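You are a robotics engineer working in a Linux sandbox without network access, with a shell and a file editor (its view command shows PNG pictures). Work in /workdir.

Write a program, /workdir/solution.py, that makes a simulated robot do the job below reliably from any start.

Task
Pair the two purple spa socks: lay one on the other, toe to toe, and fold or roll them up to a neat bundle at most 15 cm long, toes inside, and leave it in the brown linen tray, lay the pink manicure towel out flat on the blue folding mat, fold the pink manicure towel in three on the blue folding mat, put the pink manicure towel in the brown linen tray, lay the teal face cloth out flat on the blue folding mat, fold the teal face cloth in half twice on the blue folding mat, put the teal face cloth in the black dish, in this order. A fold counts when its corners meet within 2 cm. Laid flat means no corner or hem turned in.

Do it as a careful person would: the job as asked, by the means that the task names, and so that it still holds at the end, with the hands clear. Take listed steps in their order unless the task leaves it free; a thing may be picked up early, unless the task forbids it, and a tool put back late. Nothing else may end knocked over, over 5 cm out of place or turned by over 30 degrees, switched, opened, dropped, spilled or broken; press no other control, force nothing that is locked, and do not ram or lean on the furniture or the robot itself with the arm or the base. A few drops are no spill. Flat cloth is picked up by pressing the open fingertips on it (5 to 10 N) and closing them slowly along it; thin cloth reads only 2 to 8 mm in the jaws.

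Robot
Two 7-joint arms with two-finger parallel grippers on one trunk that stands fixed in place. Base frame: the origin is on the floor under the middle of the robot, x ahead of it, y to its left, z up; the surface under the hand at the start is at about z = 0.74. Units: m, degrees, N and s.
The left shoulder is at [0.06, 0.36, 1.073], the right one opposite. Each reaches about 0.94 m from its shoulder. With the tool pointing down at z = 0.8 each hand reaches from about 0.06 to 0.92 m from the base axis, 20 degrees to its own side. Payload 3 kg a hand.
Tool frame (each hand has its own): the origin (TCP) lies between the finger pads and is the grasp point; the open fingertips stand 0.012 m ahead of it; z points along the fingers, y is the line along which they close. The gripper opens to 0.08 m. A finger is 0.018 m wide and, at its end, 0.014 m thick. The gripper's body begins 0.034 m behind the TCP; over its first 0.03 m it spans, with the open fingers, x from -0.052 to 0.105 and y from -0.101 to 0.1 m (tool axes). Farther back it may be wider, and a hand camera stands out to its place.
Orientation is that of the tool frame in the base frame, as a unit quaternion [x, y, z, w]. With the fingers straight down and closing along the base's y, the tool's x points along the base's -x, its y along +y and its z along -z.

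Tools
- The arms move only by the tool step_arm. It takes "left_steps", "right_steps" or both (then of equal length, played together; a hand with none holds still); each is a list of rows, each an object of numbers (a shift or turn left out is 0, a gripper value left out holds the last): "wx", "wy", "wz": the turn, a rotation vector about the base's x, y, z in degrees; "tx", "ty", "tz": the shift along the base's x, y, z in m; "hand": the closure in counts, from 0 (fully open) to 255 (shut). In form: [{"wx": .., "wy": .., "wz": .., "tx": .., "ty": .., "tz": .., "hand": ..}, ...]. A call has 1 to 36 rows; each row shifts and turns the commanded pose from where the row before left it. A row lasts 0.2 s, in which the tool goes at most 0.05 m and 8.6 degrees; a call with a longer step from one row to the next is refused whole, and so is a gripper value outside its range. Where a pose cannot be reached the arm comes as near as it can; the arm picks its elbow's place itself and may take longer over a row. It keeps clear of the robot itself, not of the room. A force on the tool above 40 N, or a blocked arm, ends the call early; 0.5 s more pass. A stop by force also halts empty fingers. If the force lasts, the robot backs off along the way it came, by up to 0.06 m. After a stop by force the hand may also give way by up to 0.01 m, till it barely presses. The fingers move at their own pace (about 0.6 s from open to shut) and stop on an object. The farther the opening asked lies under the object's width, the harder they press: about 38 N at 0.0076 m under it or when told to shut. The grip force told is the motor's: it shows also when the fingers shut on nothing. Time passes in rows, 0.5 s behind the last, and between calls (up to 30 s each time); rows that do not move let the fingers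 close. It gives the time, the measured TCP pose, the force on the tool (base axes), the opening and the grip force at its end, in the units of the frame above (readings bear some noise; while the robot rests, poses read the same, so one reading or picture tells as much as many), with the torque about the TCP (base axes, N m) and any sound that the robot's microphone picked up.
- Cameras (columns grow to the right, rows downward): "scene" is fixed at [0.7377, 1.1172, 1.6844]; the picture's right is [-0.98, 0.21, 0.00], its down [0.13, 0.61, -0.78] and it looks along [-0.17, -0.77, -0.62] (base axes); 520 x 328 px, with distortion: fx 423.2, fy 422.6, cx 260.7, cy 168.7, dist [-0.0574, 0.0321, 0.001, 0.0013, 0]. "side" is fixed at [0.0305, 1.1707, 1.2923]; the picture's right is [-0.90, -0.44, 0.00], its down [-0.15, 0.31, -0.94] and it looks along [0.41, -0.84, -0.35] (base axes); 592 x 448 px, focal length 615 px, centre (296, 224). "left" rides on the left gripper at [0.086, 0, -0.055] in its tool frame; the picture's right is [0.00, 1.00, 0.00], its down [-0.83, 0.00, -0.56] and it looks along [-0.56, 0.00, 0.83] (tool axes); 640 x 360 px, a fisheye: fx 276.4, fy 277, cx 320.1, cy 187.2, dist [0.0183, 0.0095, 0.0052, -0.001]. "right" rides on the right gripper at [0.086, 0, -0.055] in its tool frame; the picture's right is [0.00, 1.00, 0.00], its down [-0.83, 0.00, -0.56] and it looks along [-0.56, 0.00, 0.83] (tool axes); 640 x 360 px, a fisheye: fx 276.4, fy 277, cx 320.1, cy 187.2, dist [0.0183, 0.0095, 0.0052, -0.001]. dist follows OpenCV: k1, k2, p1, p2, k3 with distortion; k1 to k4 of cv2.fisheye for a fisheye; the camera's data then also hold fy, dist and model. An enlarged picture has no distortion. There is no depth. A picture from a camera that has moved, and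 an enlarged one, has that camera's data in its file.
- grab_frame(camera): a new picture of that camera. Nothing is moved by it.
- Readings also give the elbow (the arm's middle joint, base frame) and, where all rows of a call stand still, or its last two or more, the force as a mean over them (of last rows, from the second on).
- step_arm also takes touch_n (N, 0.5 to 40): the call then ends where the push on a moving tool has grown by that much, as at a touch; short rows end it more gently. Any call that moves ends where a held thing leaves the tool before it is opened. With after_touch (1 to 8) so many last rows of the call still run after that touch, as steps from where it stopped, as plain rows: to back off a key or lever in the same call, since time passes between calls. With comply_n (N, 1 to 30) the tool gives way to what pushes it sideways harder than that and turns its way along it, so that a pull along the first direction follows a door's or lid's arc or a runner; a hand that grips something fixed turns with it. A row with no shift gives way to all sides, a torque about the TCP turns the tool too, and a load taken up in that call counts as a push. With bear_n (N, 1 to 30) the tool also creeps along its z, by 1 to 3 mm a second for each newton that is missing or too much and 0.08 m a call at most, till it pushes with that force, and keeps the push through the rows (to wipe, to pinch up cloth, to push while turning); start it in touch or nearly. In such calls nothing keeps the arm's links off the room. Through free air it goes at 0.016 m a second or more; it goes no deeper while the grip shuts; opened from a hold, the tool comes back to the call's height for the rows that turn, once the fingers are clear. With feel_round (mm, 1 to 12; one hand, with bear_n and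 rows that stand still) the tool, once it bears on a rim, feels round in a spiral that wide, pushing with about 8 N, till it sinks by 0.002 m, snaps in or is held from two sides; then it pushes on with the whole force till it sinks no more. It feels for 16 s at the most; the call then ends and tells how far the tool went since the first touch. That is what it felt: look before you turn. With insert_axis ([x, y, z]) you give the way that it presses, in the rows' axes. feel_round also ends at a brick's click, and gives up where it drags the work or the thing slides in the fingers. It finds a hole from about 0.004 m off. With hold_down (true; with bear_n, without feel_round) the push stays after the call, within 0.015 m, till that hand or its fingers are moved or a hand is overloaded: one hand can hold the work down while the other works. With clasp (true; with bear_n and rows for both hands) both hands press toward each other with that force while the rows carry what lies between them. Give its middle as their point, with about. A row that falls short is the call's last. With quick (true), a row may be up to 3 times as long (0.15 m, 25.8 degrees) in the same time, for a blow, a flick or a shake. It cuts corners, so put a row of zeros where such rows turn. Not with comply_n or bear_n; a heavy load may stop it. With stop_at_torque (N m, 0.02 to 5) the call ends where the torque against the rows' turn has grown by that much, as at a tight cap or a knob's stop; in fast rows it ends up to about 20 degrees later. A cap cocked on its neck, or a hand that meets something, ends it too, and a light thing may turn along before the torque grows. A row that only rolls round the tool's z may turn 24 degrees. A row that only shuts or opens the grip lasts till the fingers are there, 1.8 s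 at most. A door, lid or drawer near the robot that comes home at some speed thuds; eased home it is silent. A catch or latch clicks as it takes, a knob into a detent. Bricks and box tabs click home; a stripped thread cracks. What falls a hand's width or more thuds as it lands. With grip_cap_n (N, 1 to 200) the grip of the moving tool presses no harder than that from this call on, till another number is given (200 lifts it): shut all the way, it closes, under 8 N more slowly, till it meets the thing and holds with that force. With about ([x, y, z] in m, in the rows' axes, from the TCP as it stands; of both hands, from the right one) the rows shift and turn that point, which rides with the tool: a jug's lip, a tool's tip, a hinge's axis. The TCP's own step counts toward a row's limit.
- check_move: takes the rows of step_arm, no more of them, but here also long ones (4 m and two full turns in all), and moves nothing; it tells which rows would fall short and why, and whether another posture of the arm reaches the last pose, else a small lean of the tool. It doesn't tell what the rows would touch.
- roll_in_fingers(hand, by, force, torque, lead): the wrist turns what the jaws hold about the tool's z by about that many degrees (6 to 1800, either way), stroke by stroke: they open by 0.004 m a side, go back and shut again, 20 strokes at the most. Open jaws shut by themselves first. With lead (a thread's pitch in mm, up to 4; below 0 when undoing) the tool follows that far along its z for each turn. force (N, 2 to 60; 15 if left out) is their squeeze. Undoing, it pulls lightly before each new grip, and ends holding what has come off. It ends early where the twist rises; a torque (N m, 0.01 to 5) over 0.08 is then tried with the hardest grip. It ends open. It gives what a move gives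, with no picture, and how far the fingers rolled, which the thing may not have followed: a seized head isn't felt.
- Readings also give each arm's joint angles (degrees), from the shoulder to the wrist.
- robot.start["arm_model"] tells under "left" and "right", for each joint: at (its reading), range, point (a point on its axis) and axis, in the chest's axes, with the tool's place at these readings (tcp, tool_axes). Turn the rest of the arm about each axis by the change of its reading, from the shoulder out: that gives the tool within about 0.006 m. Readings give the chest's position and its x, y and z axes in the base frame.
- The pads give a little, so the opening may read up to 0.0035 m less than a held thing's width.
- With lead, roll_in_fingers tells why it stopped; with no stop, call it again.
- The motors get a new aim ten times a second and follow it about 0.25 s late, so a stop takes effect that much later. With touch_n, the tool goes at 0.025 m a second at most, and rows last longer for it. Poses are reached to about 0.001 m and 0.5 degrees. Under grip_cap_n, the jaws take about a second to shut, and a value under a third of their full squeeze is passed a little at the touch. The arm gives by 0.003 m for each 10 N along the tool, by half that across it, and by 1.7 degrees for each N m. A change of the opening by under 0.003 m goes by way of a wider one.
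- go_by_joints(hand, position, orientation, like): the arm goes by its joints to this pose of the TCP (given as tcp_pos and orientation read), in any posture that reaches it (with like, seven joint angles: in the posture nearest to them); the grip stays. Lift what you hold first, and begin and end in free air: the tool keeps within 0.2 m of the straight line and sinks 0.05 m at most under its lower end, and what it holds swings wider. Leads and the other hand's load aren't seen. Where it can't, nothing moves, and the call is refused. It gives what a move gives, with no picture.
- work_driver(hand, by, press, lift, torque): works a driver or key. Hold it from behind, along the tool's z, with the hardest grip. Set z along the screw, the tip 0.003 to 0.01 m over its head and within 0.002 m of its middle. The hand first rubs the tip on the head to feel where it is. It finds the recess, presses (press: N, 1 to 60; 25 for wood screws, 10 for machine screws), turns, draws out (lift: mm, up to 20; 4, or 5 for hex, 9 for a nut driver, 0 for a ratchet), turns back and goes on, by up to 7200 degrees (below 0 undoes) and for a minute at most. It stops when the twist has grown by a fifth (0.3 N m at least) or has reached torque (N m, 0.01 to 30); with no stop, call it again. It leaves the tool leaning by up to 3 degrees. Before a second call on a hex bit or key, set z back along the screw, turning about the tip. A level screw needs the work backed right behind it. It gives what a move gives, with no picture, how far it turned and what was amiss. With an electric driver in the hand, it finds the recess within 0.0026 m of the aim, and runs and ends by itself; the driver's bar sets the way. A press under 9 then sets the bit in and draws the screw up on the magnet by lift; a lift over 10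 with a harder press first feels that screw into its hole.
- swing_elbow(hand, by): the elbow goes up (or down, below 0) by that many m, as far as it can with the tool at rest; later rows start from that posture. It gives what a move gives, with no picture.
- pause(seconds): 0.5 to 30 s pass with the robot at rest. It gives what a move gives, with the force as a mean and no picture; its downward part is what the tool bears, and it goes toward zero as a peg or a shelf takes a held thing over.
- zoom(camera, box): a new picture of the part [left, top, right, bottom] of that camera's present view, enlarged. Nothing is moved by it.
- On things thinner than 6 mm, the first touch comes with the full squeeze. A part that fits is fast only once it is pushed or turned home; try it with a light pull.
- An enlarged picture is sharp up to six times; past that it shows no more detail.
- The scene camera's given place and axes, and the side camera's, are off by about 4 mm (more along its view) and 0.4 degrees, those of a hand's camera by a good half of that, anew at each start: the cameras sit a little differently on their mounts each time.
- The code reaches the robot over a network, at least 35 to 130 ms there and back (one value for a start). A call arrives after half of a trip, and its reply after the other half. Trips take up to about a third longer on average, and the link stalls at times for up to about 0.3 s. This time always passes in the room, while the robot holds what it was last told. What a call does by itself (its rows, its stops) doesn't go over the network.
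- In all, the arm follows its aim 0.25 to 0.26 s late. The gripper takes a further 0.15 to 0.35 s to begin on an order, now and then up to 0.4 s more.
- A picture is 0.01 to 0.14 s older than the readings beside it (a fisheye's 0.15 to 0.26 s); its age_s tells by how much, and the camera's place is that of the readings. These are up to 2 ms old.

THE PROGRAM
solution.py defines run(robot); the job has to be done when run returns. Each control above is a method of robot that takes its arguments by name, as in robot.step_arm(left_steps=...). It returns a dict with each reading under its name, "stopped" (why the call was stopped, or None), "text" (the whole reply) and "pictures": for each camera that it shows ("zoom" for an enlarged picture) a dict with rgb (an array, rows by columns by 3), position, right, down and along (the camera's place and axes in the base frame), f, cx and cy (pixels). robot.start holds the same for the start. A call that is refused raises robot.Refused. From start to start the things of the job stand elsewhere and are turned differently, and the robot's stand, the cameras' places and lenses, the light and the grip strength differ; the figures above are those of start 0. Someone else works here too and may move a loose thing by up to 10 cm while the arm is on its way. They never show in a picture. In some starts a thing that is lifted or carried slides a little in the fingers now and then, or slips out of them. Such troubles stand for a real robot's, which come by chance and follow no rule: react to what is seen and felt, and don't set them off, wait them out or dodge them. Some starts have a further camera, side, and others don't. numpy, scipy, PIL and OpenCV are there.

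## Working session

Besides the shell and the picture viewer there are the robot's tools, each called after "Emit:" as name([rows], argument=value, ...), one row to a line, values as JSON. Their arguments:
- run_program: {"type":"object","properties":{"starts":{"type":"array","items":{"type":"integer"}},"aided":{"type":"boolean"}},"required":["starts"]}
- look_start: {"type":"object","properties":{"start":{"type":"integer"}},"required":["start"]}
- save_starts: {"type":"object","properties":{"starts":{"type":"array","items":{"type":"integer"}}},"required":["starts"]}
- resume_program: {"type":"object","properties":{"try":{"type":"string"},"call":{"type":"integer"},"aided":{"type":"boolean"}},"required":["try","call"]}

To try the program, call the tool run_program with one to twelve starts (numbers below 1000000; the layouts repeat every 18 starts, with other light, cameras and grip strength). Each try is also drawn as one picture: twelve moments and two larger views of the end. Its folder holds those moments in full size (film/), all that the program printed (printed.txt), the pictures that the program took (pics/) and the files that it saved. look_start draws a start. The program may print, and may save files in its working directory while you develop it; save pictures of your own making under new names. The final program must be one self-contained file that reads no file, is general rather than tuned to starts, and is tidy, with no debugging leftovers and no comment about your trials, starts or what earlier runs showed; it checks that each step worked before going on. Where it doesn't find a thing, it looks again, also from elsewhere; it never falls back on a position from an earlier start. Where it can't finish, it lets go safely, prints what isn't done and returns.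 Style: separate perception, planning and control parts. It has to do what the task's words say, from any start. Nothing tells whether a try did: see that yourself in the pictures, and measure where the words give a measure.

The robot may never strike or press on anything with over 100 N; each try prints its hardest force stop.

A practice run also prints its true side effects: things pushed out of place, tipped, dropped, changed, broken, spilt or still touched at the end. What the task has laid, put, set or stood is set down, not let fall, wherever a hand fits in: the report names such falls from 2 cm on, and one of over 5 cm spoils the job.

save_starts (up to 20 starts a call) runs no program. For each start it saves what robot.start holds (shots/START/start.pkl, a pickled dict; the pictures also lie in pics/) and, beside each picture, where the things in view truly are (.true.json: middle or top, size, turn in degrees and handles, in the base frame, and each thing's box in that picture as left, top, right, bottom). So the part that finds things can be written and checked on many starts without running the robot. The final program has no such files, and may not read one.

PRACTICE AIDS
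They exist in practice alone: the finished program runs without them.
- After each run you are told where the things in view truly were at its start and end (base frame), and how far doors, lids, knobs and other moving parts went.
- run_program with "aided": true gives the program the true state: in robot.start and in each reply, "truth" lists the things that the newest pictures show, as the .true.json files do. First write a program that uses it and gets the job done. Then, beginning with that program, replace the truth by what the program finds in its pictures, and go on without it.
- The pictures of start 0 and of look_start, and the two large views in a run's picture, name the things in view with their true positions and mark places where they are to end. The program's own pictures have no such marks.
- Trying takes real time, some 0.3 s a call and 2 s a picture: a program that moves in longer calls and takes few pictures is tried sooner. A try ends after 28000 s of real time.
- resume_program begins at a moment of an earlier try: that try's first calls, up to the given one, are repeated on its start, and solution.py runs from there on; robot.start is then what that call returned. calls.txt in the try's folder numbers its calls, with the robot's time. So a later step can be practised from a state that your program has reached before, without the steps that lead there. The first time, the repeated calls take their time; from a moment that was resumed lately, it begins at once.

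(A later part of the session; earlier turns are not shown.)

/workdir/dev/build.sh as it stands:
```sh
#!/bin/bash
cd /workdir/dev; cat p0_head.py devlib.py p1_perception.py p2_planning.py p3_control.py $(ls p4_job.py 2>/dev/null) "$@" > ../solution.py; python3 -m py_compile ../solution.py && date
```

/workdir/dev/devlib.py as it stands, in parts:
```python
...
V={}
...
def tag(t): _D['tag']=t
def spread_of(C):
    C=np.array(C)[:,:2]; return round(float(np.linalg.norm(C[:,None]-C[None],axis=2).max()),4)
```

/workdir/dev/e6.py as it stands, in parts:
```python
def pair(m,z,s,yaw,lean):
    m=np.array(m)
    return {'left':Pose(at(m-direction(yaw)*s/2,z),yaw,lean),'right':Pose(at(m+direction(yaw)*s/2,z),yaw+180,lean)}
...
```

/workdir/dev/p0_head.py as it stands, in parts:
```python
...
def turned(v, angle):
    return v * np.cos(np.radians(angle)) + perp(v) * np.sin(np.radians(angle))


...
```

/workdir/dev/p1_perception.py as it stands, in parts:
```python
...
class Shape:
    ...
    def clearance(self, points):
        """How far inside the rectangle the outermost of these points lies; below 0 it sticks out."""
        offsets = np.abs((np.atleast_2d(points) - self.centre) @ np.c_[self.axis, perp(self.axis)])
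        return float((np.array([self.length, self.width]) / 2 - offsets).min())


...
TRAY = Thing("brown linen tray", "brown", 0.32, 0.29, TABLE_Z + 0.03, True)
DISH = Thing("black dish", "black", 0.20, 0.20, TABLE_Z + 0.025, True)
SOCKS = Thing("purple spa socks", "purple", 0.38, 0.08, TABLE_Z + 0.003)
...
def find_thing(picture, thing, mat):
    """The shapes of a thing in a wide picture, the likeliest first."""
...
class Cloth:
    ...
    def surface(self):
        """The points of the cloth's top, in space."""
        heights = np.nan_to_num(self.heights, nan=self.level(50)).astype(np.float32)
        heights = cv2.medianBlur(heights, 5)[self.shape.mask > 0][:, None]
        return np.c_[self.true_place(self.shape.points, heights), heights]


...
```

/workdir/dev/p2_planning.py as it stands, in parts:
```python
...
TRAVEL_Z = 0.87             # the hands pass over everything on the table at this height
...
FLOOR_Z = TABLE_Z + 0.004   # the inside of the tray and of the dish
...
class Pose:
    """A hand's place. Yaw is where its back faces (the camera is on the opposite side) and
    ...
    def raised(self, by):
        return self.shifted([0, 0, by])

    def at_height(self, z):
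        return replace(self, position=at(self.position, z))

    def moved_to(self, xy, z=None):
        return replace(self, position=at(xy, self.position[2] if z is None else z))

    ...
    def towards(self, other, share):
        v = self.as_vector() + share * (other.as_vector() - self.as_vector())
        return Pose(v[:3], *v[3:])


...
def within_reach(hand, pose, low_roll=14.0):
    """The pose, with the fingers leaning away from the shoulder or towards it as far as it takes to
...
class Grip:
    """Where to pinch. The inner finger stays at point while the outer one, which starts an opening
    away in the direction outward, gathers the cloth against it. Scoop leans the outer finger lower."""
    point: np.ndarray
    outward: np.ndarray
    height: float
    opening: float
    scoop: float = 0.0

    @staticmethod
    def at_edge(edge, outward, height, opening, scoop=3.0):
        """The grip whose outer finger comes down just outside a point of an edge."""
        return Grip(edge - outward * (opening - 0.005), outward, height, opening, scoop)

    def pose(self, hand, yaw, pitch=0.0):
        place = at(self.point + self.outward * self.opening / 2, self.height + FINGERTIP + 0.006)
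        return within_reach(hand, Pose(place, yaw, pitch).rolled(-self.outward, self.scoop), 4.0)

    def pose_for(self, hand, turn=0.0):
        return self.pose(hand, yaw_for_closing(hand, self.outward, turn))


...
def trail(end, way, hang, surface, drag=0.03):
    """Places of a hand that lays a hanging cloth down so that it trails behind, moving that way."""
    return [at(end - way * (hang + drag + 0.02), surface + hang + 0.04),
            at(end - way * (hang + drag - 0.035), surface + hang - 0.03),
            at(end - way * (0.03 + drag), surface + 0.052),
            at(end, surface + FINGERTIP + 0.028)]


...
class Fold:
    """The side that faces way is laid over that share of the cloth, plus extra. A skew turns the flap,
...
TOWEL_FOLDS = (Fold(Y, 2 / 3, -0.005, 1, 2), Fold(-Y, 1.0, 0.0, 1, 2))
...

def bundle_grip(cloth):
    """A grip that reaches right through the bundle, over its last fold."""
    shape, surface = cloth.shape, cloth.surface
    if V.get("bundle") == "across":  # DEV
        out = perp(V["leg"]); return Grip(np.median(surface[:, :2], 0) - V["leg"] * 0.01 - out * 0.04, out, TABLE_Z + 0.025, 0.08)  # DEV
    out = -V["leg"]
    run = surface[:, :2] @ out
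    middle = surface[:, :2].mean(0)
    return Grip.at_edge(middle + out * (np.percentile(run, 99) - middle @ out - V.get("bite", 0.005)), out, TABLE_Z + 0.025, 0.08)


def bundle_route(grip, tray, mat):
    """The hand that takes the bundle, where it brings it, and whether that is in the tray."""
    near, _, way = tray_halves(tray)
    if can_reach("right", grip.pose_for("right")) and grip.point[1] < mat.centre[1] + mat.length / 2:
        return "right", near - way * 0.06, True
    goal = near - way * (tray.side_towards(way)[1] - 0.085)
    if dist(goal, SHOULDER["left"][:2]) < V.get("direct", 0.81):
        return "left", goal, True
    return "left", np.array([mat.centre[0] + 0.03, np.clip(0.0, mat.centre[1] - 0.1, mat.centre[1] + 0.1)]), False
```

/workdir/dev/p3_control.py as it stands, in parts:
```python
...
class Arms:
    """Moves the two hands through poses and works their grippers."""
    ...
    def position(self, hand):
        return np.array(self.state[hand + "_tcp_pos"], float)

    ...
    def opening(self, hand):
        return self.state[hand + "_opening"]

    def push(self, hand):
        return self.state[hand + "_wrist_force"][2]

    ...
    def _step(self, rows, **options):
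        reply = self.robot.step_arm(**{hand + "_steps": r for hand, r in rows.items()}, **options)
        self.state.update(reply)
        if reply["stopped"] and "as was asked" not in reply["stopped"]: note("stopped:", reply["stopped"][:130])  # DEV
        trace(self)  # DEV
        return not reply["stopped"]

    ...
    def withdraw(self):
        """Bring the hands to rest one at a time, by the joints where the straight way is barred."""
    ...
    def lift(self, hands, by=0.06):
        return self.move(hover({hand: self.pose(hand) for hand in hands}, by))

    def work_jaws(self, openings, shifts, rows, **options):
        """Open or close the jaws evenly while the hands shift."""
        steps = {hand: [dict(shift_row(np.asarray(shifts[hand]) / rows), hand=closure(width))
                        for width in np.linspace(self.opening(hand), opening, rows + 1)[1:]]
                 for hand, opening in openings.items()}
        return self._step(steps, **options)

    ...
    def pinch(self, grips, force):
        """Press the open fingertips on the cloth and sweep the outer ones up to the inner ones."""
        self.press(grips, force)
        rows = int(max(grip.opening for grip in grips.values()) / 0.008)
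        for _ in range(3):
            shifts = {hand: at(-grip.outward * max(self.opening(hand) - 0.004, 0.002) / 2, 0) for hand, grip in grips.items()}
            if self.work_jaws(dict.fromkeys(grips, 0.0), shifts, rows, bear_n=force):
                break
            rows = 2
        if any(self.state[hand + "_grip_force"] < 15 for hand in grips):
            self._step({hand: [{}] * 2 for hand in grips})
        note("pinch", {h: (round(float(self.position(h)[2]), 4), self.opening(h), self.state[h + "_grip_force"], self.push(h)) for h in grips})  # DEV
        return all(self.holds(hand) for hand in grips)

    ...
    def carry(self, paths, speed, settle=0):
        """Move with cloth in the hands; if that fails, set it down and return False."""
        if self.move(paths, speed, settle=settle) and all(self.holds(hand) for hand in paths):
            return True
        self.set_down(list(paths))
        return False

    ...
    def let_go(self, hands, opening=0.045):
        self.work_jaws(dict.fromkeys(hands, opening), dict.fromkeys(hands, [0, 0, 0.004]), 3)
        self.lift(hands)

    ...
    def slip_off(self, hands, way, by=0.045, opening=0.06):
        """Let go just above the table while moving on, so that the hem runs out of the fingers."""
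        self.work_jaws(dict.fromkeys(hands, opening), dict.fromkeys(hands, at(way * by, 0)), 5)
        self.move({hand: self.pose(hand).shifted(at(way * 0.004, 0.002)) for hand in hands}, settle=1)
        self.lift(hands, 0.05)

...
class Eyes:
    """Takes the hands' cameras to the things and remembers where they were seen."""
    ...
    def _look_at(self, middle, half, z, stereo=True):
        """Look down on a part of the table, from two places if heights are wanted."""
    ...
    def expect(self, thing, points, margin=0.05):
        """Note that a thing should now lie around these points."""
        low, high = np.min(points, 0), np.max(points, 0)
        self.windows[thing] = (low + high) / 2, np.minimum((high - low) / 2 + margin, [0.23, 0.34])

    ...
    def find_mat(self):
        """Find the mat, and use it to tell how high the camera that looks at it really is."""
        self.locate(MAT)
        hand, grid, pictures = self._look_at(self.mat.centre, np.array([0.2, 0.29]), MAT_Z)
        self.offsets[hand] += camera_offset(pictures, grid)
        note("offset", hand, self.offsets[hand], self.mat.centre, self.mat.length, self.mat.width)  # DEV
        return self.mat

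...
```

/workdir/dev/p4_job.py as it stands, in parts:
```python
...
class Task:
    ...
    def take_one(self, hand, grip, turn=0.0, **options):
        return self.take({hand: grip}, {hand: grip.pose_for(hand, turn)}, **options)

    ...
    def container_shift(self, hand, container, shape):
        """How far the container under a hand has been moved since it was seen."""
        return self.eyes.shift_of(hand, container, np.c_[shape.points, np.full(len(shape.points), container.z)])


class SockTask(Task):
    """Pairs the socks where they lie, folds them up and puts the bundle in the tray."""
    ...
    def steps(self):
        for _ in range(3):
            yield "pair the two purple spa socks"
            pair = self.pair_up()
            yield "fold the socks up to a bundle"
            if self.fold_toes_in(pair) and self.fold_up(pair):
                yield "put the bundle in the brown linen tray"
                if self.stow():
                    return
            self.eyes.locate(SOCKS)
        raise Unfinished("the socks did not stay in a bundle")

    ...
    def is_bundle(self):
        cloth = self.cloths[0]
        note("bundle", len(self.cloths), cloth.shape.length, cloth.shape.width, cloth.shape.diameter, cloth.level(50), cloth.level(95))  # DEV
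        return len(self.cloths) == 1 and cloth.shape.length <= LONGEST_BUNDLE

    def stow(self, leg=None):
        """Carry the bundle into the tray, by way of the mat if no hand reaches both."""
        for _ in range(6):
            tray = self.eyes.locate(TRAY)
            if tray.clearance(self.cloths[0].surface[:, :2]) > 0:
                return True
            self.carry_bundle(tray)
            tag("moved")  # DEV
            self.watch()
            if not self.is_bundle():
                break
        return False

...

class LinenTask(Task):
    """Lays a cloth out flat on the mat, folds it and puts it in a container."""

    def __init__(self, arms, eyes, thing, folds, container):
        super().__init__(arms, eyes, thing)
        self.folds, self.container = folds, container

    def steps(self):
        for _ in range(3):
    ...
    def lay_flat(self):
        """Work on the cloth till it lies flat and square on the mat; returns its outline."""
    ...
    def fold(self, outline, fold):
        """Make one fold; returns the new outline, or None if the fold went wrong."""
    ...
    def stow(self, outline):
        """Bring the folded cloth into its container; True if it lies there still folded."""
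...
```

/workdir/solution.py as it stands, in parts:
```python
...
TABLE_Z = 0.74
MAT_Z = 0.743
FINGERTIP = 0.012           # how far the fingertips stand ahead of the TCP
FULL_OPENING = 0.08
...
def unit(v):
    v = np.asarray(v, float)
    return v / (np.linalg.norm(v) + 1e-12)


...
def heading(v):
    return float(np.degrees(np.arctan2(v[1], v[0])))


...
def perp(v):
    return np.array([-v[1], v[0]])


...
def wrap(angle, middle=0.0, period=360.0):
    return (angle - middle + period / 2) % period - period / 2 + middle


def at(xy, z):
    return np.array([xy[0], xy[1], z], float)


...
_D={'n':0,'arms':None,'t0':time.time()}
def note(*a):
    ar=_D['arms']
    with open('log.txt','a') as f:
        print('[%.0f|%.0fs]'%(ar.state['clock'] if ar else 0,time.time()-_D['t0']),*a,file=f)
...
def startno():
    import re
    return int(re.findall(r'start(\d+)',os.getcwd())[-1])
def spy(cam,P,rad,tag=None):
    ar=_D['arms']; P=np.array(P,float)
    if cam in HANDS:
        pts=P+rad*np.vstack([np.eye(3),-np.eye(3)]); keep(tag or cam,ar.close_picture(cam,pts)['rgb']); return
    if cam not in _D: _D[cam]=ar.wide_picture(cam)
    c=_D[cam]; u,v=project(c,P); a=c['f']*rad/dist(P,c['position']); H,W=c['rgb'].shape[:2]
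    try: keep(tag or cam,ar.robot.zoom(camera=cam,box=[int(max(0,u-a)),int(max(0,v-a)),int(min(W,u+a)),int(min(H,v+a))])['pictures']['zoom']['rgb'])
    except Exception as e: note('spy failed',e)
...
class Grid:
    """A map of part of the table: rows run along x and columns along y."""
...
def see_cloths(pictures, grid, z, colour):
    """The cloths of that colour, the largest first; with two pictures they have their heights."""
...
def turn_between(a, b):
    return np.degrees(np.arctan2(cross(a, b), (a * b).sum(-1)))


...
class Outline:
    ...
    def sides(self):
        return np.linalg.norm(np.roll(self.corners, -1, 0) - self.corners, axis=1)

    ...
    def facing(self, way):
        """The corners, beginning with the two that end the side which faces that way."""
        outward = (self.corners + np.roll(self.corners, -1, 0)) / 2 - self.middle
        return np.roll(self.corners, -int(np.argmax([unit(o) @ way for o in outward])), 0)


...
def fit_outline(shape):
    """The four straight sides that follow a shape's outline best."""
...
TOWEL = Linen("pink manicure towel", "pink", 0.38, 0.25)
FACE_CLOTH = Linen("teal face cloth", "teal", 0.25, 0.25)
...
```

```bash
cd /workdir/dev && python3 - <<'E'
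s=open('p2_planning.py').read()
a=s.index('def bundle_grip'); b=s.index('def bundle_route')
s=s[:a]+'''def bundle_grip(cloth, outward):
    """A grip that reaches right through the bundle, over its last fold, which faces outward."""
    points = cloth.surface[:, :2]
    middle = points.mean(0)
    if V.get("bundle") == "across":  # DEV
        out = perp(outward); return Grip(middle + outward * 0.01 - out * 0.04, out, TABLE_Z + 0.025, 0.08, 0.0, False)  # DEV
    edge = middle + outward * (np.percentile((points - middle) @ outward, 99) - V.get("bite", 0.005))
    return Grip.at_edge(edge, outward, TABLE_Z + 0.025, FULL_OPENING)


'''+s[b:]
s=s.replace('''    scoop: float = 0.0

    @staticmethod
    def at_edge''','''    scoop: float = 0.0
    one_sided: bool = True

    @staticmethod
    def at_edge''')
open('p2_planning.py','w').write(s)
s=open('p3_control.py').read()
s=s.replace("at(-grip.outward * max(self.opening(hand) - 0.004, 0.002) / 2, 0) for hand","at(-grip.outward * max(grip.one_sided * (self.opening(hand) - 0.004), 0.002) / 2, 0) for hand")
open('p3_control.py','w').write(s)
s=open('p4_job.py').read()
a=s.index('    def stow(self, leg=None):'); b=s.index('class LinenTask')
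s=s[:a]+'''    def stow(self, spine):
        """Carry the bundle, whose last fold faces the way spine, into the tray."""
        for _ in range(6):
            tray = self.eyes.locate(TRAY)
            note("clearance", tray.clearance(self.cloths[0].surface[:, :2]))  # DEV
            if tray.clearance(self.cloths[0].surface[:, :2]) > 0:
                return True
            spine = turned(spine, self.carry_bundle(tray, spine))
            tag("moved")  # DEV
            self.watch()
            if not self.is_bundle():
                break
        return False

    def carry_bundle(self, tray, spine):
        """Bring the bundle to the tray, or to the mat if no hand reaches both; returns by how much it was turned."""
        arms, cloth = self.arms, self.cloths[0]
        grip = bundle_grip(cloth, spine)
        hand, goal, to_tray = bundle_route(grip, tray, self.eyes.mat)
        turn = wrap(heading(tray.axis) - heading(spine), 0, 90)
        if not self.take_one(hand, grip, thinnest=0.0075):
            return 0.0
        start = arms.pose(hand).at_height(TRAVEL_Z + 0.02)
        place = goal + turned(start.xy - cloth.shape.centre, turn) * V.get("lead", 0.6)
        above = Pose(at(place, start.position[2]), start.yaw + turn)
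        self.eyes.expect(SOCKS, [place, start.xy], 0.13)
        if arms.carry({hand: [within_reach(hand, start.towards(above, share)) for share in (0, 0.5, 1)]}, 0.16, settle=1):
            spy("scene", arms.position(hand) - [0, 0, 0.04], 0.13, "carried")  # DEV
            if to_tray:
                place = place + self.container_shift(hand, TRAY, tray)
            self.eyes.expect(SOCKS, [place], 0.13)
            if arms.carry({hand: within_reach(hand, above.moved_to(place, FLOOR_Z + FINGERTIP + 0.014), 8.0)}, 0.08):
                note("down", arms.push(hand), goal)  # DEV
                arms.let_go([hand], 0.07)
        return turn


'''+s[b:]
s=s.replace("if self.stow():","if self.stow(-pair.leg):")
open('p4_job.py','w').write(s)
E
cat > r12.py <<'E'
def carry_quarter(self,outline,goal,dish,style):
    arms=self.arms; hand='right'; mid=outline.middle
    a,b,c,d=outline.facing(X)   # a: far,-y ; b: far,+y ; c: near,+y ; d: near,-y
    ax=heading(dish.axis) if dish is not None else heading(b-a)
    top=MAT_Z+0.022
    if style.startswith('mid'):
        out={'midx':unit(c+d-a-b),'midy':unit(a+d-b-c),'midd':unit(d-b)}[style]; ctr=mid+(unit(d-b)*0.015 if style=='midd' else 0)
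        g=Grip(ctr-out*0.04,out,top,0.08,0,False)
    elif style=='corner': g=Grip.at_edge(d-unit(d-b)*0.012,unit(d-b),top,0.06,8)
    elif style=='spine': g=Grip.at_edge((a+b)/2,unit(a+b-c-d),top,0.06,3)
    elif style=='side': g=Grip.at_edge((a+d)/2,unit(a+d-b-c),top,0.06,8)
    turn=wrap(ax-heading(b-a),0,90)
    if style in('spine','side') and dish is not None: turn=wrap(ax-heading(g.outward),turn_between(g.outward,goal-mid),90)
    note('CARRY',style,round(turn))
    if not self.take_one(hand,g,turn,thinnest=0.0): return False
    S=arms.pose(hand); way=turned(g.outward,turn); floor=FLOOR_Z+FINGERTIP
    self.eyes.expect(self.thing,[goal],0.15)
    if style.startswith('mid'):
        end=goal+turned(S.xy-mid,turn); z=0.85
        E=Pose(at(end,z),S.yaw+turn)
        if not arms.carry({hand:[S.at_height(z),within_reach(hand,E)]},0.12,settle=1): return False
        spy('scene',arms.position(hand)-[0,0,0.04],0.13,'carried')
        if dish is not None: self.container_shift(hand,DISH,dish)
        arms.carry({hand:within_reach(hand,E.at_height(S.position[2]+0.008),6)},0.06)
        arms._step({hand:[{}]*3},bear_n=2.5)
        arms.work_jaws({hand:0.08},{hand:[0,0,0.002]},6); arms.lift([hand]); return True
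    end=goal+turned(g.point-mid,turn)
    if style=='corner':
        hang=0.125; z=0.77+hang+0.04
        T=[within_reach(hand,Pose(p,S.yaw+turn)) for p in trail(end,way,hang,FLOOR_Z+0.008,0.0)]
        if not arms.carry({hand:[S.moved_to(S.xy-g.outward*hang*0.7,z),within_reach(hand,T[0].at_height(z))]},0.12,settle=1): return False
        spy('scene',arms.position(hand)-[0,0,0.06],0.13,'carried')
        if dish is not None: self.container_shift(hand,DISH,dish)
        T[-1]=T[-1].raised(-0.012)
        arms.carry({hand:T},0.08); arms.slip_off([hand],way,0.015,0.05); return True
    z=MAT_Z+FINGERTIP+0.06; F=S.moved_to(S.xy-g.outward*0.015,z)
    path=[F]+[Pose(at(F.xy+(end-way*0.05-F.xy)*k,z),S.yaw+turn*min(1,1.5*k)) for k in (0.33,0.66,1)]
    if not arms.carry({hand:[within_reach(hand,p,6) for p in path]},0.1,settle=1): return False
    spy('scene',arms.position(hand)-[0,0,0.03],0.13,'carried')
    if dish is not None: self.container_shift(hand,DISH,dish)
    arms.carry({hand:within_reach(hand,Pose(at(end,floor+0.026),S.yaw+turn),6)},0.08); arms.slip_off([hand],way,0.012,0.05); return True
LinenTask.carry_quarter=carry_quarter
STYLES=['midx','midy','midd','corner','spine','side']
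def face_trial(arms,eyes,k):
    t=LinenTask(arms,eyes,FACE_CLOTH,None,DISH); V['tol']=0.04
    for cycle in range(2):
        skew=(-4.0,0.0,-2.5)[(k+cycle)%3]; V['pluck']=(2.0,3.5)[k%2]
        o=t.lay_flat(); note('FLAT',skew)
        for f in (Fold(Y,1.0,0.0,1,2,skew),Fold(X,1.0,0.0,2,1)): o=o and t.fold(o,f)
        if not o: continue
        note('RESULT folded skew',skew,spread_of(_D['T'][0]))
        for j in range(3):
            style=STYLES[(k+cycle*3+j*2+(j==2))%6]; dish=eyes.locate(DISH) if j==2 else None
            way={'spine':X,'side':-Y}.get(style,Y if o.middle[1]<eyes.mat.centre[1] else -Y)
            goal=dish.centre if j==2 else o.middle+way*0.09
            before=spread_of(_D['T'][0]); ok=t.carry_quarter(o,goal,dish,style); tag(style)
            o=fit_outline(t.watch().shape); note('RESULT carry',style,'dish' if j==2 else 'mat',ok,before,spread_of(_D['T'][0]),o.sides.round(3),(o.middle-goal).round(3),dish and round(dish.clearance(o.corners),3))
            if spread_of(_D['T'][0])>0.07: break
        if arms.state['clock']>420: break
def run(robot):
    arms=Arms(robot); eyes=Eyes(robot,arms); s=startno(); FACE=[1,3,5,7,9,13,15,17]
    try:
        eyes.find_mat()
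        if s in FACE: face_trial(arms,eyes,FACE.index(s))
        else:
            V.update({0:dict(bundle='spine'),2:dict(bundle='across',direct=0),4:dict(bundle='spine',bite=0.015),12:dict(bundle='across')}[s])
            for t in (SockTask(arms,eyes,SOCKS),LinenTask(arms,eyes,TOWEL,TOWEL_FOLDS,TRAY)):
                try:
                    for n,step in enumerate(t.steps()):
                        note('STEP',step)
                        if n>=3 and arms.state['clock']>400: break
                except Unfinished as e: note('UNFINISHED',e)
    except Exception: note(traceback.format_exc())
    arms.withdraw()
E
cat > mock.py <<'E'
"""Dry run of solution.py with a kinematic stand-in; looks replay stored pictures."""
import sys,os,pickle,glob,numpy as np,shutil
from scipy.spatial.transform import Rotation as R
class Fake:
    class Refused(Exception): pass
    def __init__(s,n):
        s.start=pickle.load(open('/workdir/shots/%d/start.pkl'%(n%18),'rb')); s.s={k:v for k,v in s.start.items() if k!='pictures'}; s.calls=0
    def step_arm(s,**k):
        s.calls+=1
        for h in ('left','right'):
            rows=k.get(h+'_steps') or []; assert len(rows)<=36
            for r in rows:
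                t=np.array([r.get(a,0) for a in ('tx','ty','tz')]); w=np.array([r.get(a,0) for a in ('wx','wy','wz')])
                assert np.linalg.norm(t)<=0.0501 and np.linalg.norm(w)<=8.6,(t,w)
                s.s[h+'_tcp_pos']=list(s.s[h+'_tcp_pos']+t); s.s[h+'_orientation']=list((R.from_rotvec(w,degrees=True)*R.from_quat(s.s[h+'_orientation'])).as_quat())
                if 'hand' in r: s.s[h+'_opening']=max(0.009,0.08*(1-r['hand']/255))
            if rows: s.s[h+'_wrist_force']=[0,0,k.get('bear_n',0)]; s.s[h+'_grip_force']=30; n=len(rows)
        s.s['clock']+=n*0.2+0.5
        return dict(s.s,stopped=None,text='',pictures={})
    def check_move(s,**k):
        assert all(len(v)<=36 for v in k.values()),[len(v) for v in k.values()]
        return {'text':'every row is in reach'}
    def swing_elbow(s,**k): return dict(s.s)
    def grab_frame(s,camera): return {'pictures':{camera:s.start['pictures'][camera]}}
    def zoom(s,camera,box): return {'pictures':{'zoom':s.start['pictures'][camera]}}
n=int(sys.argv[1]); d='/tmp/mock_start%d'%n; shutil.rmtree(d,ignore_errors=True); os.makedirs(d); os.chdir(d)
sys.path.insert(0,'/workdir'); import solution as S
Q={}
for a in sys.argv[2:]:
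    for f in sorted(glob.glob('/workdir/runs/%s/d*.pkl'%a)):
        c=f.rsplit('_',1)[1][:-4]
        if c in S.COLOURS: Q.setdefault(c,[]).append(f)
SV=pickle.load(open('/workdir/runs/009_start%d/d001_survey.pkl'%(n%18 if n%18<12 else 0),'rb'))
def locate(self,thing):
    self.mat=S.find_thing(SV[0],S.MAT,None)[0]
    return [x for p in (SV[1],SV[3],SV[2]) for x in S.find_thing(p,thing,self.mat)][0]
def watch(self,thing,stereo=True):
    self._look_at(self.mat.centre,np.array([0.2,0.2]),0.745); colour=thing.colour
    f=Q[colour].pop(0) if len(Q[colour])>1 else Q[colour][0]; S.note('  <',f[-24:])
    p,m,h,z=pickle.load(open(f,'rb')); S._D['T']=[np.zeros((4,3))]; return S.see_cloths(p,S.Grid(m,np.array(h),0.001),z,colour)
S.Eyes.locate=locate; S.Eyes.watch=watch; S.Eyes.shift_of=lambda *a:np.zeros(2); S.Arms.elbow_lean=lambda *a:0
r=Fake(n); S.run(r); print(open('log.txt').read()); print('calls',r.calls)
E
./build.sh r12.py && timeout 280 python3 mock.py 4 011_start4 2>&1 | grep -v -E "pic |pinch" | cut -c1-190 | head -70
```

```text
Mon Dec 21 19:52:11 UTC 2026
/workdir/solution.py:364: RuntimeWarning: invalid value encountered in scalar divide
  parallax = (middles[1] - middles[0]) / (first[1] - second[1])
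[4|1s] offset left nan [ 0.4275 -0.0255] 0.4680000000000001 0.32999999999999996
[4|1s] STEP pair the two purple spa socks
[7|1s]   < 1_start4/d017_purple.pkl
[7|1s] socks [(0.0284, 0.742), (0.0282, 0.742)] 2
[28|1s]   < 1_start4/d018_purple.pkl
[28|1s] socks [(0.039, 0.742)] 0
[28|1s] loose 0.010282999999999999
[50|1s]   < 1_start4/d019_purple.pkl
[50|1s] socks [(0.0292, 0.7516)] 1
[50|1s] loose None
[50|1s] STEP fold the socks up to a bundle
[68|2s]   < 1_start4/d020_purple.pkl
[68|2s] half 0.22372123449903672 0.09443686183268402 [-0.0273  0.1905]
[85|2s]   < 1_start4/d021_purple.pkl
[85|2s] bundle 1 0.12554318445692692 0.09855348812204873 0.13906138990345362 0.7782466665729881 0.7962974262788892
[85|2s] STEP put the bundle in the brown linen tray
[85|2s] clearance -0.71458730100069
[101|2s] down 0 [ 0.3495 -0.3865]
[109|2s]   < 1_start4/d021_purple.pkl
[109|3s] bundle 1 0.12554318445692692 0.09855348812204873 0.13906138990345362 0.7782466665729881 0.7962974262788892
[109|3s] clearance -0.71458730100069
[126|3s] down 0 [ 0.3495 -0.3865]
[134|3s]   < 1_start4/d021_purple.pkl
[134|3s] bundle 1 0.12554318445692692 0.09855348812204873 0.13906138990345362 0.7782466665729881 0.7962974262788892
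[134|3s] clearance -0.71458730100069
[150|3s] down 0 [ 0.3495 -0.3865]
[158|4s]   < 1_start4/d021_purple.pkl
[158|4s] bundle 1 0.12554318445692692 0.09855348812204873 0.13906138990345362 0.7782466665729881 0.7962974262788892
[158|4s] clearance -0.71458730100069
[175|4s] down 0 [ 0.3495 -0.3865]
[183|4s]   < 1_start4/d021_purple.pkl
[183|4s] bundle 1 0.12554318445692692 0.09855348812204873 0.13906138990345362 0.7782466665729881 0.7962974262788892
[183|5s] clearance -0.71458730100069
[199|5s] down 0 [ 0.3495 -0.3865]
[207|5s]   < 1_start4/d021_purple.pkl
[207|5s] bundle 1 0.12554318445692692 0.09855348812204873 0.13906138990345362 0.7782466665729881 0.7962974262788892
[207|5s] clearance -0.71458730100069
[224|5s] down 0 [ 0.3495 -0.3865]
[232|5s]   < 1_start4/d021_purple.pkl
[232|5s] bundle 1 0.12554318445692692 0.09855348812204873 0.13906138990345362 0.7782466665729881 0.7962974262788892
[232|6s] STEP pair the two purple spa socks
[235|6s]   < 1_start4/d021_purple.pkl
[235|6s] socks [(0.0099, 0.7782)] 0
[235|6s] loose None
[235|6s] lay out [0.655  0.3821] [0.848  0.5301] [0.3475 0.3285] [-1. -0.] 147.99005150348742
[261|6s]   < 1_start4/d021_purple.pkl
[261|7s] socks [(0.0099, 0.7782)] 0
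[261|7s] loose None
[261|7s] lay out [0.655  0.3821] [0.848  0.5301] [0.3475 0.3285] [-1. -0.] 147.99005150348742
[287|7s]   < 1_start4/d021_purple.pkl
[287|7s] socks [(0.0099, 0.7782)] 0
[287|7s] loose None
[287|7s] lay out [0.655  0.3821] [0.848  0.5301] [0.3475 0.3285] [-1. -0.] 147.99005150348742
[312|7s]   < 1_start4/d021_purple.pkl
[312|8s] socks [(0.0099, 0.7782)] 0
[312|8s] loose None
[312|8s] lay out [0.655  0.3821] [0.848  0.5301] [0.3475 0.3285] [-1. -0.] 147.99005150348742
[338|8s]   < 1_start4/d021_purple.pkl
[338|8s] socks [(0.0099, 0.7782)] 0
[338|8s] loose None
[338|8s] lay out [0.655  0.3821] [0.848  0.5301] [0.3475 0.3285] [-1. -0.] 147.99005150348742
[364|8s]   < 1_start4/d021_purple.pkl
[364|9s] socks [(0.0099, 0.7782)] 0
[364|9s] loose None
[364|9s] lay out [0.655  0.3821] [0.848  0.5301] [0.3475 0.3285] [-1. -0.] 147.99005150348742
[390|9s]   < 1_start4/d021_purple.pkl
[390|9s] socks [(0.0099, 0.7782)] 0
[390|9s] loose None
```

```bash
cd /workdir/dev && timeout 280 python3 mock.py 9 011_start9 2>&1 | grep -v -E "pic |pinch" | cut -c1-190 | head -50
```

```text
/workdir/solution.py:364: RuntimeWarning: invalid value encountered in scalar divide
  parallax = (middles[1] - middles[0]) / (first[1] - second[1])
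[4|0s] offset left nan [ 0.4275 -0.03  ] 0.471 0.3360000000000001
[7|1s]   < 011_start9/d001_teal.pkl
[7|1s] flat? 0.359 [0.165 0.173 0.113 0.211] stray 0.0264 ridge 0.0416 base 0.7488 [0, 99, 37, 0, 0, 5]
[30|1s]   < 011_start9/d002_teal.pkl
[30|2s] flat? 0.637 [0.246 0.156 0.159 0.385] stray 0.0405 ridge 0.0225 base 0.7478 [86, 18, 7]
[45|2s] laying 0.242 -121 [-1. -0.]
[58|2s]   < 011_start9/d003_teal.pkl
[58|3s] flat? 0.918 [0.234 0.248 0.26  0.258] stray 0.0132 ridge 0.0184 base 0.7460 [97, 90, 0, 6]
[72|3s]   < 011_start9/d004_teal.pkl
[72|4s] flat? 0.951 [0.257 0.245 0.248 0.266] stray 0.0078 ridge 0.0137 base 0.7458 [84, 78, 42, 9]
[83|4s] laying 0.243 -90 [1. 0.]
[96|4s]   < 011_start9/d005_teal.pkl
[96|5s] flat? 0.982 [0.259 0.258 0.257 0.258] stray 0.0036 ridge 0.0046 base 0.7446 [95, 90, 77, 71]
[96|5s] off place [-0.0275 -0.0287] 0.021146350796256902
[96|5s] FLAT 0.0
[119|5s]   < 011_start9/d006_teal.pkl
[119|5s] fold [-0.0046  0.1264  0.001   0.1288] stray 0.0041 top 0.7447 0.7494
[142|6s]   < 011_start9/d007_teal.pkl
[142|6s] fold [-0.0132  0.1291 -0.0136  0.1204] stray 0.0109 top 0.7458 0.7617
[165|6s]   < 011_start9/d008_teal.pkl
[165|7s] fold [0.0178 0.1264 0.0133 0.1347] stray 0.0023 top 0.7436 0.7467
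[188|7s]   < 011_start9/d009_teal.pkl
[188|7s] fold [ 0.0116  0.0056 -0.0012  0.0016] stray 0.0029 top 0.7513 0.7613
[205|7s]   < 011_start9/d010_teal.pkl
[205|8s] fold [ 0.0036 -0.0026  0.0006  0.0221] stray 0.0045 top 0.7662 0.7779
[205|8s] RESULT folded skew 0.0 0.0
[205|8s] CARRY spine 0
[224|8s]   < 011_start9/d012_teal.pkl
[224|8s] RESULT carry spine mat True 0.0 0.0 [0.133 0.132 0.13  0.149] [ 0.314 -0.311] None
[224|8s] CARRY midx 0
[244|8s]   < 011_start9/d012_teal.pkl
[244|9s] RESULT carry midx mat True 0.0 0.0 [0.133 0.132 0.13  0.149] [ 0.   -0.09] None
[244|9s] CARRY corner -6
[266|9s]   < 011_start9/d012_teal.pkl
[266|10s] RESULT carry corner dish True 0.0 0.0 [0.133 0.132 0.13  0.149] [-0.006  0.001] 0.024
[269|10s]   < 011_start9/d012_teal.pkl
[269|10s] flat? 0.271 [0.133 0.132 0.13  0.149] stray 0.0098 ridge 0.0187 base 0.7651 [35, 1, 34, 23, 13]
[297|10s]   < 011_start9/d012_teal.pkl
[297|10s] flat? 0.271 [0.133 0.132 0.13  0.149] stray 0.0098 ridge 0.0187 base 0.7651 [35, 1, 34, 23, 13]
[321|11s]   < 011_start9/d012_teal.pkl
[321|11s] flat? 0.271 [0.133 0.132 0.13  0.149] stray 0.0098 ridge 0.0187 base 0.7651 [35, 1, 34, 23, 13]
[344|11s]   < 011_start9/d012_teal.pkl
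[344|12s] flat? 0.271 [0.133 0.132 0.13  0.149] stray 0.0098 ridge 0.0187 base 0.7651 [35, 1, 34, 23, 13]
[369|12s]   < 011_start9/d012_teal.pkl
[369|12s] flat? 0.271 [0.133 0.132 0.13  0.149] stray 0.0098 ridge 0.0187 base 0.7651 [35, 1, 34, 23, 13]
[395|12s]   < 011_start9/d012_teal.pkl
[395|13s] flat? 0.271 [0.133 0.132 0.13  0.149] stray 0.0098 ridge 0.0187 base 0.7651 [35, 1, 34, 23, 13]
[420|13s]   < 011_start9/d012_teal.pkl
```

```bash
cd /workdir/dev && ls && wc -l p*.py devlib.py r12.py && cat build.sh && cat p0_head.py devlib.py
```

```text
base0.py
build.sh
cam.py
devlib.py
e1.py
e2.py
e3.py
e4.py
e5.py
e6.py
e7.py
e8.py
e9.py
elook.py
lib.py
mock.py
mont.py
old_p1.py
old_p2.py
old_p3.py
p0_head.py
p1_perception.py
p2_planning.py
p3_control.py
p4_job.py
r12.py
r7.py
r8.py
r9.py
rows.py
t1.py
t2.py
t3.py
t4.py
t5.py
t6.py
t7.py
t8.py
t9.py
ticket
   64 p0_head.py
  503 p1_perception.py
  351 p2_planning.py
  350 p3_control.py
  414 p4_job.py
   57 devlib.py
   74 r12.py
 1813 total
#!/bin/bash
cd /workdir/dev; cat p0_head.py devlib.py p1_perception.py p2_planning.py p3_control.py $(ls p4_job.py 2>/dev/null) "$@" > ../solution.py; python3 -m py_compile ../solution.py && date
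"""Pairs and bundles two socks, and flattens, folds and stows a towel and a face cloth.

The file has four parts: perception (pictures to shapes on the table), planning (shapes to
grips and paths), control (grips and paths to robot calls) and the job that ties them together.
Lengths are in metres and angles in degrees, in the base frame.
"""
from dataclasses import dataclass, replace

import cv2
import numpy as np
from scipy.spatial.transform import Rotation

cv2.setNumThreads(1)

HANDS = ("left", "right")
SIDE = {"left": 1.0, "right": -1.0}
OTHER = {"left": "right", "right": "left"}
SHOULDER = {"left": np.array([0.06, 0.36, 1.073]), "right": np.array([0.06, -0.36, 1.073])}
X, Y = np.array([1.0, 0.0]), np.array([0.0, 1.0])
TABLE_Z = 0.74
MAT_Z = 0.743
FINGERTIP = 0.012           # how far the fingertips stand ahead of the TCP
FULL_OPENING = 0.08
CAMERA_IN_TOOL = np.array([0.086, 0.0, -0.055])
CAMERA_AXES_IN_TOOL = np.array([[0.0, 1.0, 0.0], [-0.8274, 0.0, -0.5617], [-0.5617, 0.0, 0.8274]])


def unit(v):
    v = np.asarray(v, float)
    return v / (np.linalg.norm(v) + 1e-12)


def dist(a, b):
    return float(np.linalg.norm(np.asarray(a, float) - np.asarray(b, float)))


def heading(v):
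    return float(np.degrees(np.arctan2(v[1], v[0])))


def direction(angle):
    return np.array([np.cos(np.radians(angle)), np.sin(np.radians(angle))])


def perp(v):
    return np.array([-v[1], v[0]])


def turned(v, angle):
    return v * np.cos(np.radians(angle)) + perp(v) * np.sin(np.radians(angle))


def cross(a, b):
    return a[..., 0] * b[..., 1] - a[..., 1] * b[..., 0]


def wrap(angle, middle=0.0, period=360.0):
    return (angle - middle + period / 2) % period - period / 2 + middle


def at(xy, z):
    return np.array([xy[0], xy[1], z], float)


import os, time, pickle, traceback
_D={'n':0,'arms':None,'t0':time.time()}
def note(*a):
    ar=_D['arms']
    with open('log.txt','a') as f:
        print('[%.0f|%.0fs]'%(ar.state['clock'] if ar else 0,time.time()-_D['t0']),*a,file=f)
def keep(tag,rgb):
    _D['n']+=1; cv2.imwrite('m%03d_%s.png'%(_D['n'],tag),np.ascontiguousarray(rgb[...,::-1])); note('pic',_D['n'],tag)
def dump(tag,obj):
    _D['d']=_D.get('d',0)+1
    pickle.dump(obj,open('d%03d_%s.pkl'%(_D['d'],tag),'wb'))
def startno():
    import re
    return int(re.findall(r'start(\d+)',os.getcwd())[-1])
def spy(cam,P,rad,tag=None):
    ar=_D['arms']; P=np.array(P,float)
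    if cam not in _D: _D[cam]=ar.robot.grab_frame(camera=cam)['pictures'][cam]
    c=_D[cam]; u,v=project(c,P); a=c['f']*rad/dist(P,c['position']); H,W=c['rgb'].shape[:2]
    try: keep(tag or cam,ar.robot.zoom(camera=cam,box=[int(max(0,u-a)),int(max(0,v-a)),int(min(W,u+a)),int(min(H,v+a))])['pictures']['zoom']['rgb'])
    except Exception as e: note('spy failed',e)
def truth(name):
    return [t for t in (_D['arms'].state.get('truth') or []) if name in t['name']]
np.set_printoptions(precision=4,suppress=True,linewidth=200)
def heat(h,lo,hi):
    im=cv2.applyColorMap(np.uint8(np.clip((np.nan_to_num(h,nan=lo)-lo)/(hi-lo),0,1)*255),cv2.COLORMAP_TURBO)[...,::-1].copy(); im[np.isnan(h)]=0; return im
def draw_cloth(cloth,corners=(),marks=()):
    im=cloth.rgb.copy(); g=cloth.shape.grid
    for c in corners:
        p=tuple(int(v) for v in g.to_cell(c.point)); cv2.circle(im,p,3,(255,255,0),1)
        cv2.putText(im,'%d/%d/%d'%(100*c.likeness,c.angle,1000*(c.height-MAT_Z)),(p[0]-25,p[1]-6),0,0.42,(255,255,255),1)
    for m in marks: cv2.circle(im,tuple(int(v) for v in g.to_cell(m[:2])),7,(0,255,0),2)
    h=cv2.resize(heat(cloth.heights,0.74,0.78),None,fx=1/3,fy=1/3,interpolation=cv2.INTER_AREA); im[:h.shape[0],:h.shape[1]][h.any(2)]=h[h.any(2)]
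    return im
def ticket():
    import fcntl
    with open('/workdir/dev/ticket','r+') as f:
        fcntl.flock(f,fcntl.LOCK_EX); n=int(f.read() or 0); f.seek(0); f.write(str(n+1)); return n
V={}
def trace(arms):
    with open('trace.txt','a') as f:
        print('%.1f'%arms.state['clock'],*['%s %s lean %.2f %s'%(h[0],arms.pose(h).as_vector().round(2).tolist(),arms.elbow_lean(h),[round(j) for j in arms.state[h+'_joint angles']]) for h in HANDS],file=f)
def true_corners(thing):
    return [np.array(t['corners']) for t in (_D.get('truth') or []) if t['name'][:12]==thing.name[:12] and 'corners' in t]
def report(thing,cloths):
    c=cloths[0]; im=draw_cloth(c); T=true_corners(thing)
    if not T and 'truth' in _D['arms'].robot.start:
        _D['truth']=_D['arms'].robot.grab_frame(camera=nearer_hand(c.shape.centre+Y*0.22)).get('truth'); T=true_corners(thing); note('truth by wide')
    for k,C in enumerate(T):
        for i,p in enumerate(C):
            q=c.eye[:2]+(p[:2]-c.eye[:2])*(c.eye[2]-c.z)/(c.eye[2]-p[2]); cv2.circle(im,tuple(int(v) for v in c.shape.grid.to_cell(q)),3,[(255,255,0),(255,0,0),(0,0,255),(255,255,255)][i if len(T)==1 else 3*k],-1)
    keep(thing.colour+'_'+_D.pop('tag','look'),im); _D['T']=T
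    note('TRUE',thing.colour,[C.round(4).tolist() for C in T])
def tag(t): _D['tag']=t
def spread_of(C):
    C=np.array(C)[:,:2]; return round(float(np.linalg.norm(C[:,None]-C[None],axis=2).max()),4)
```

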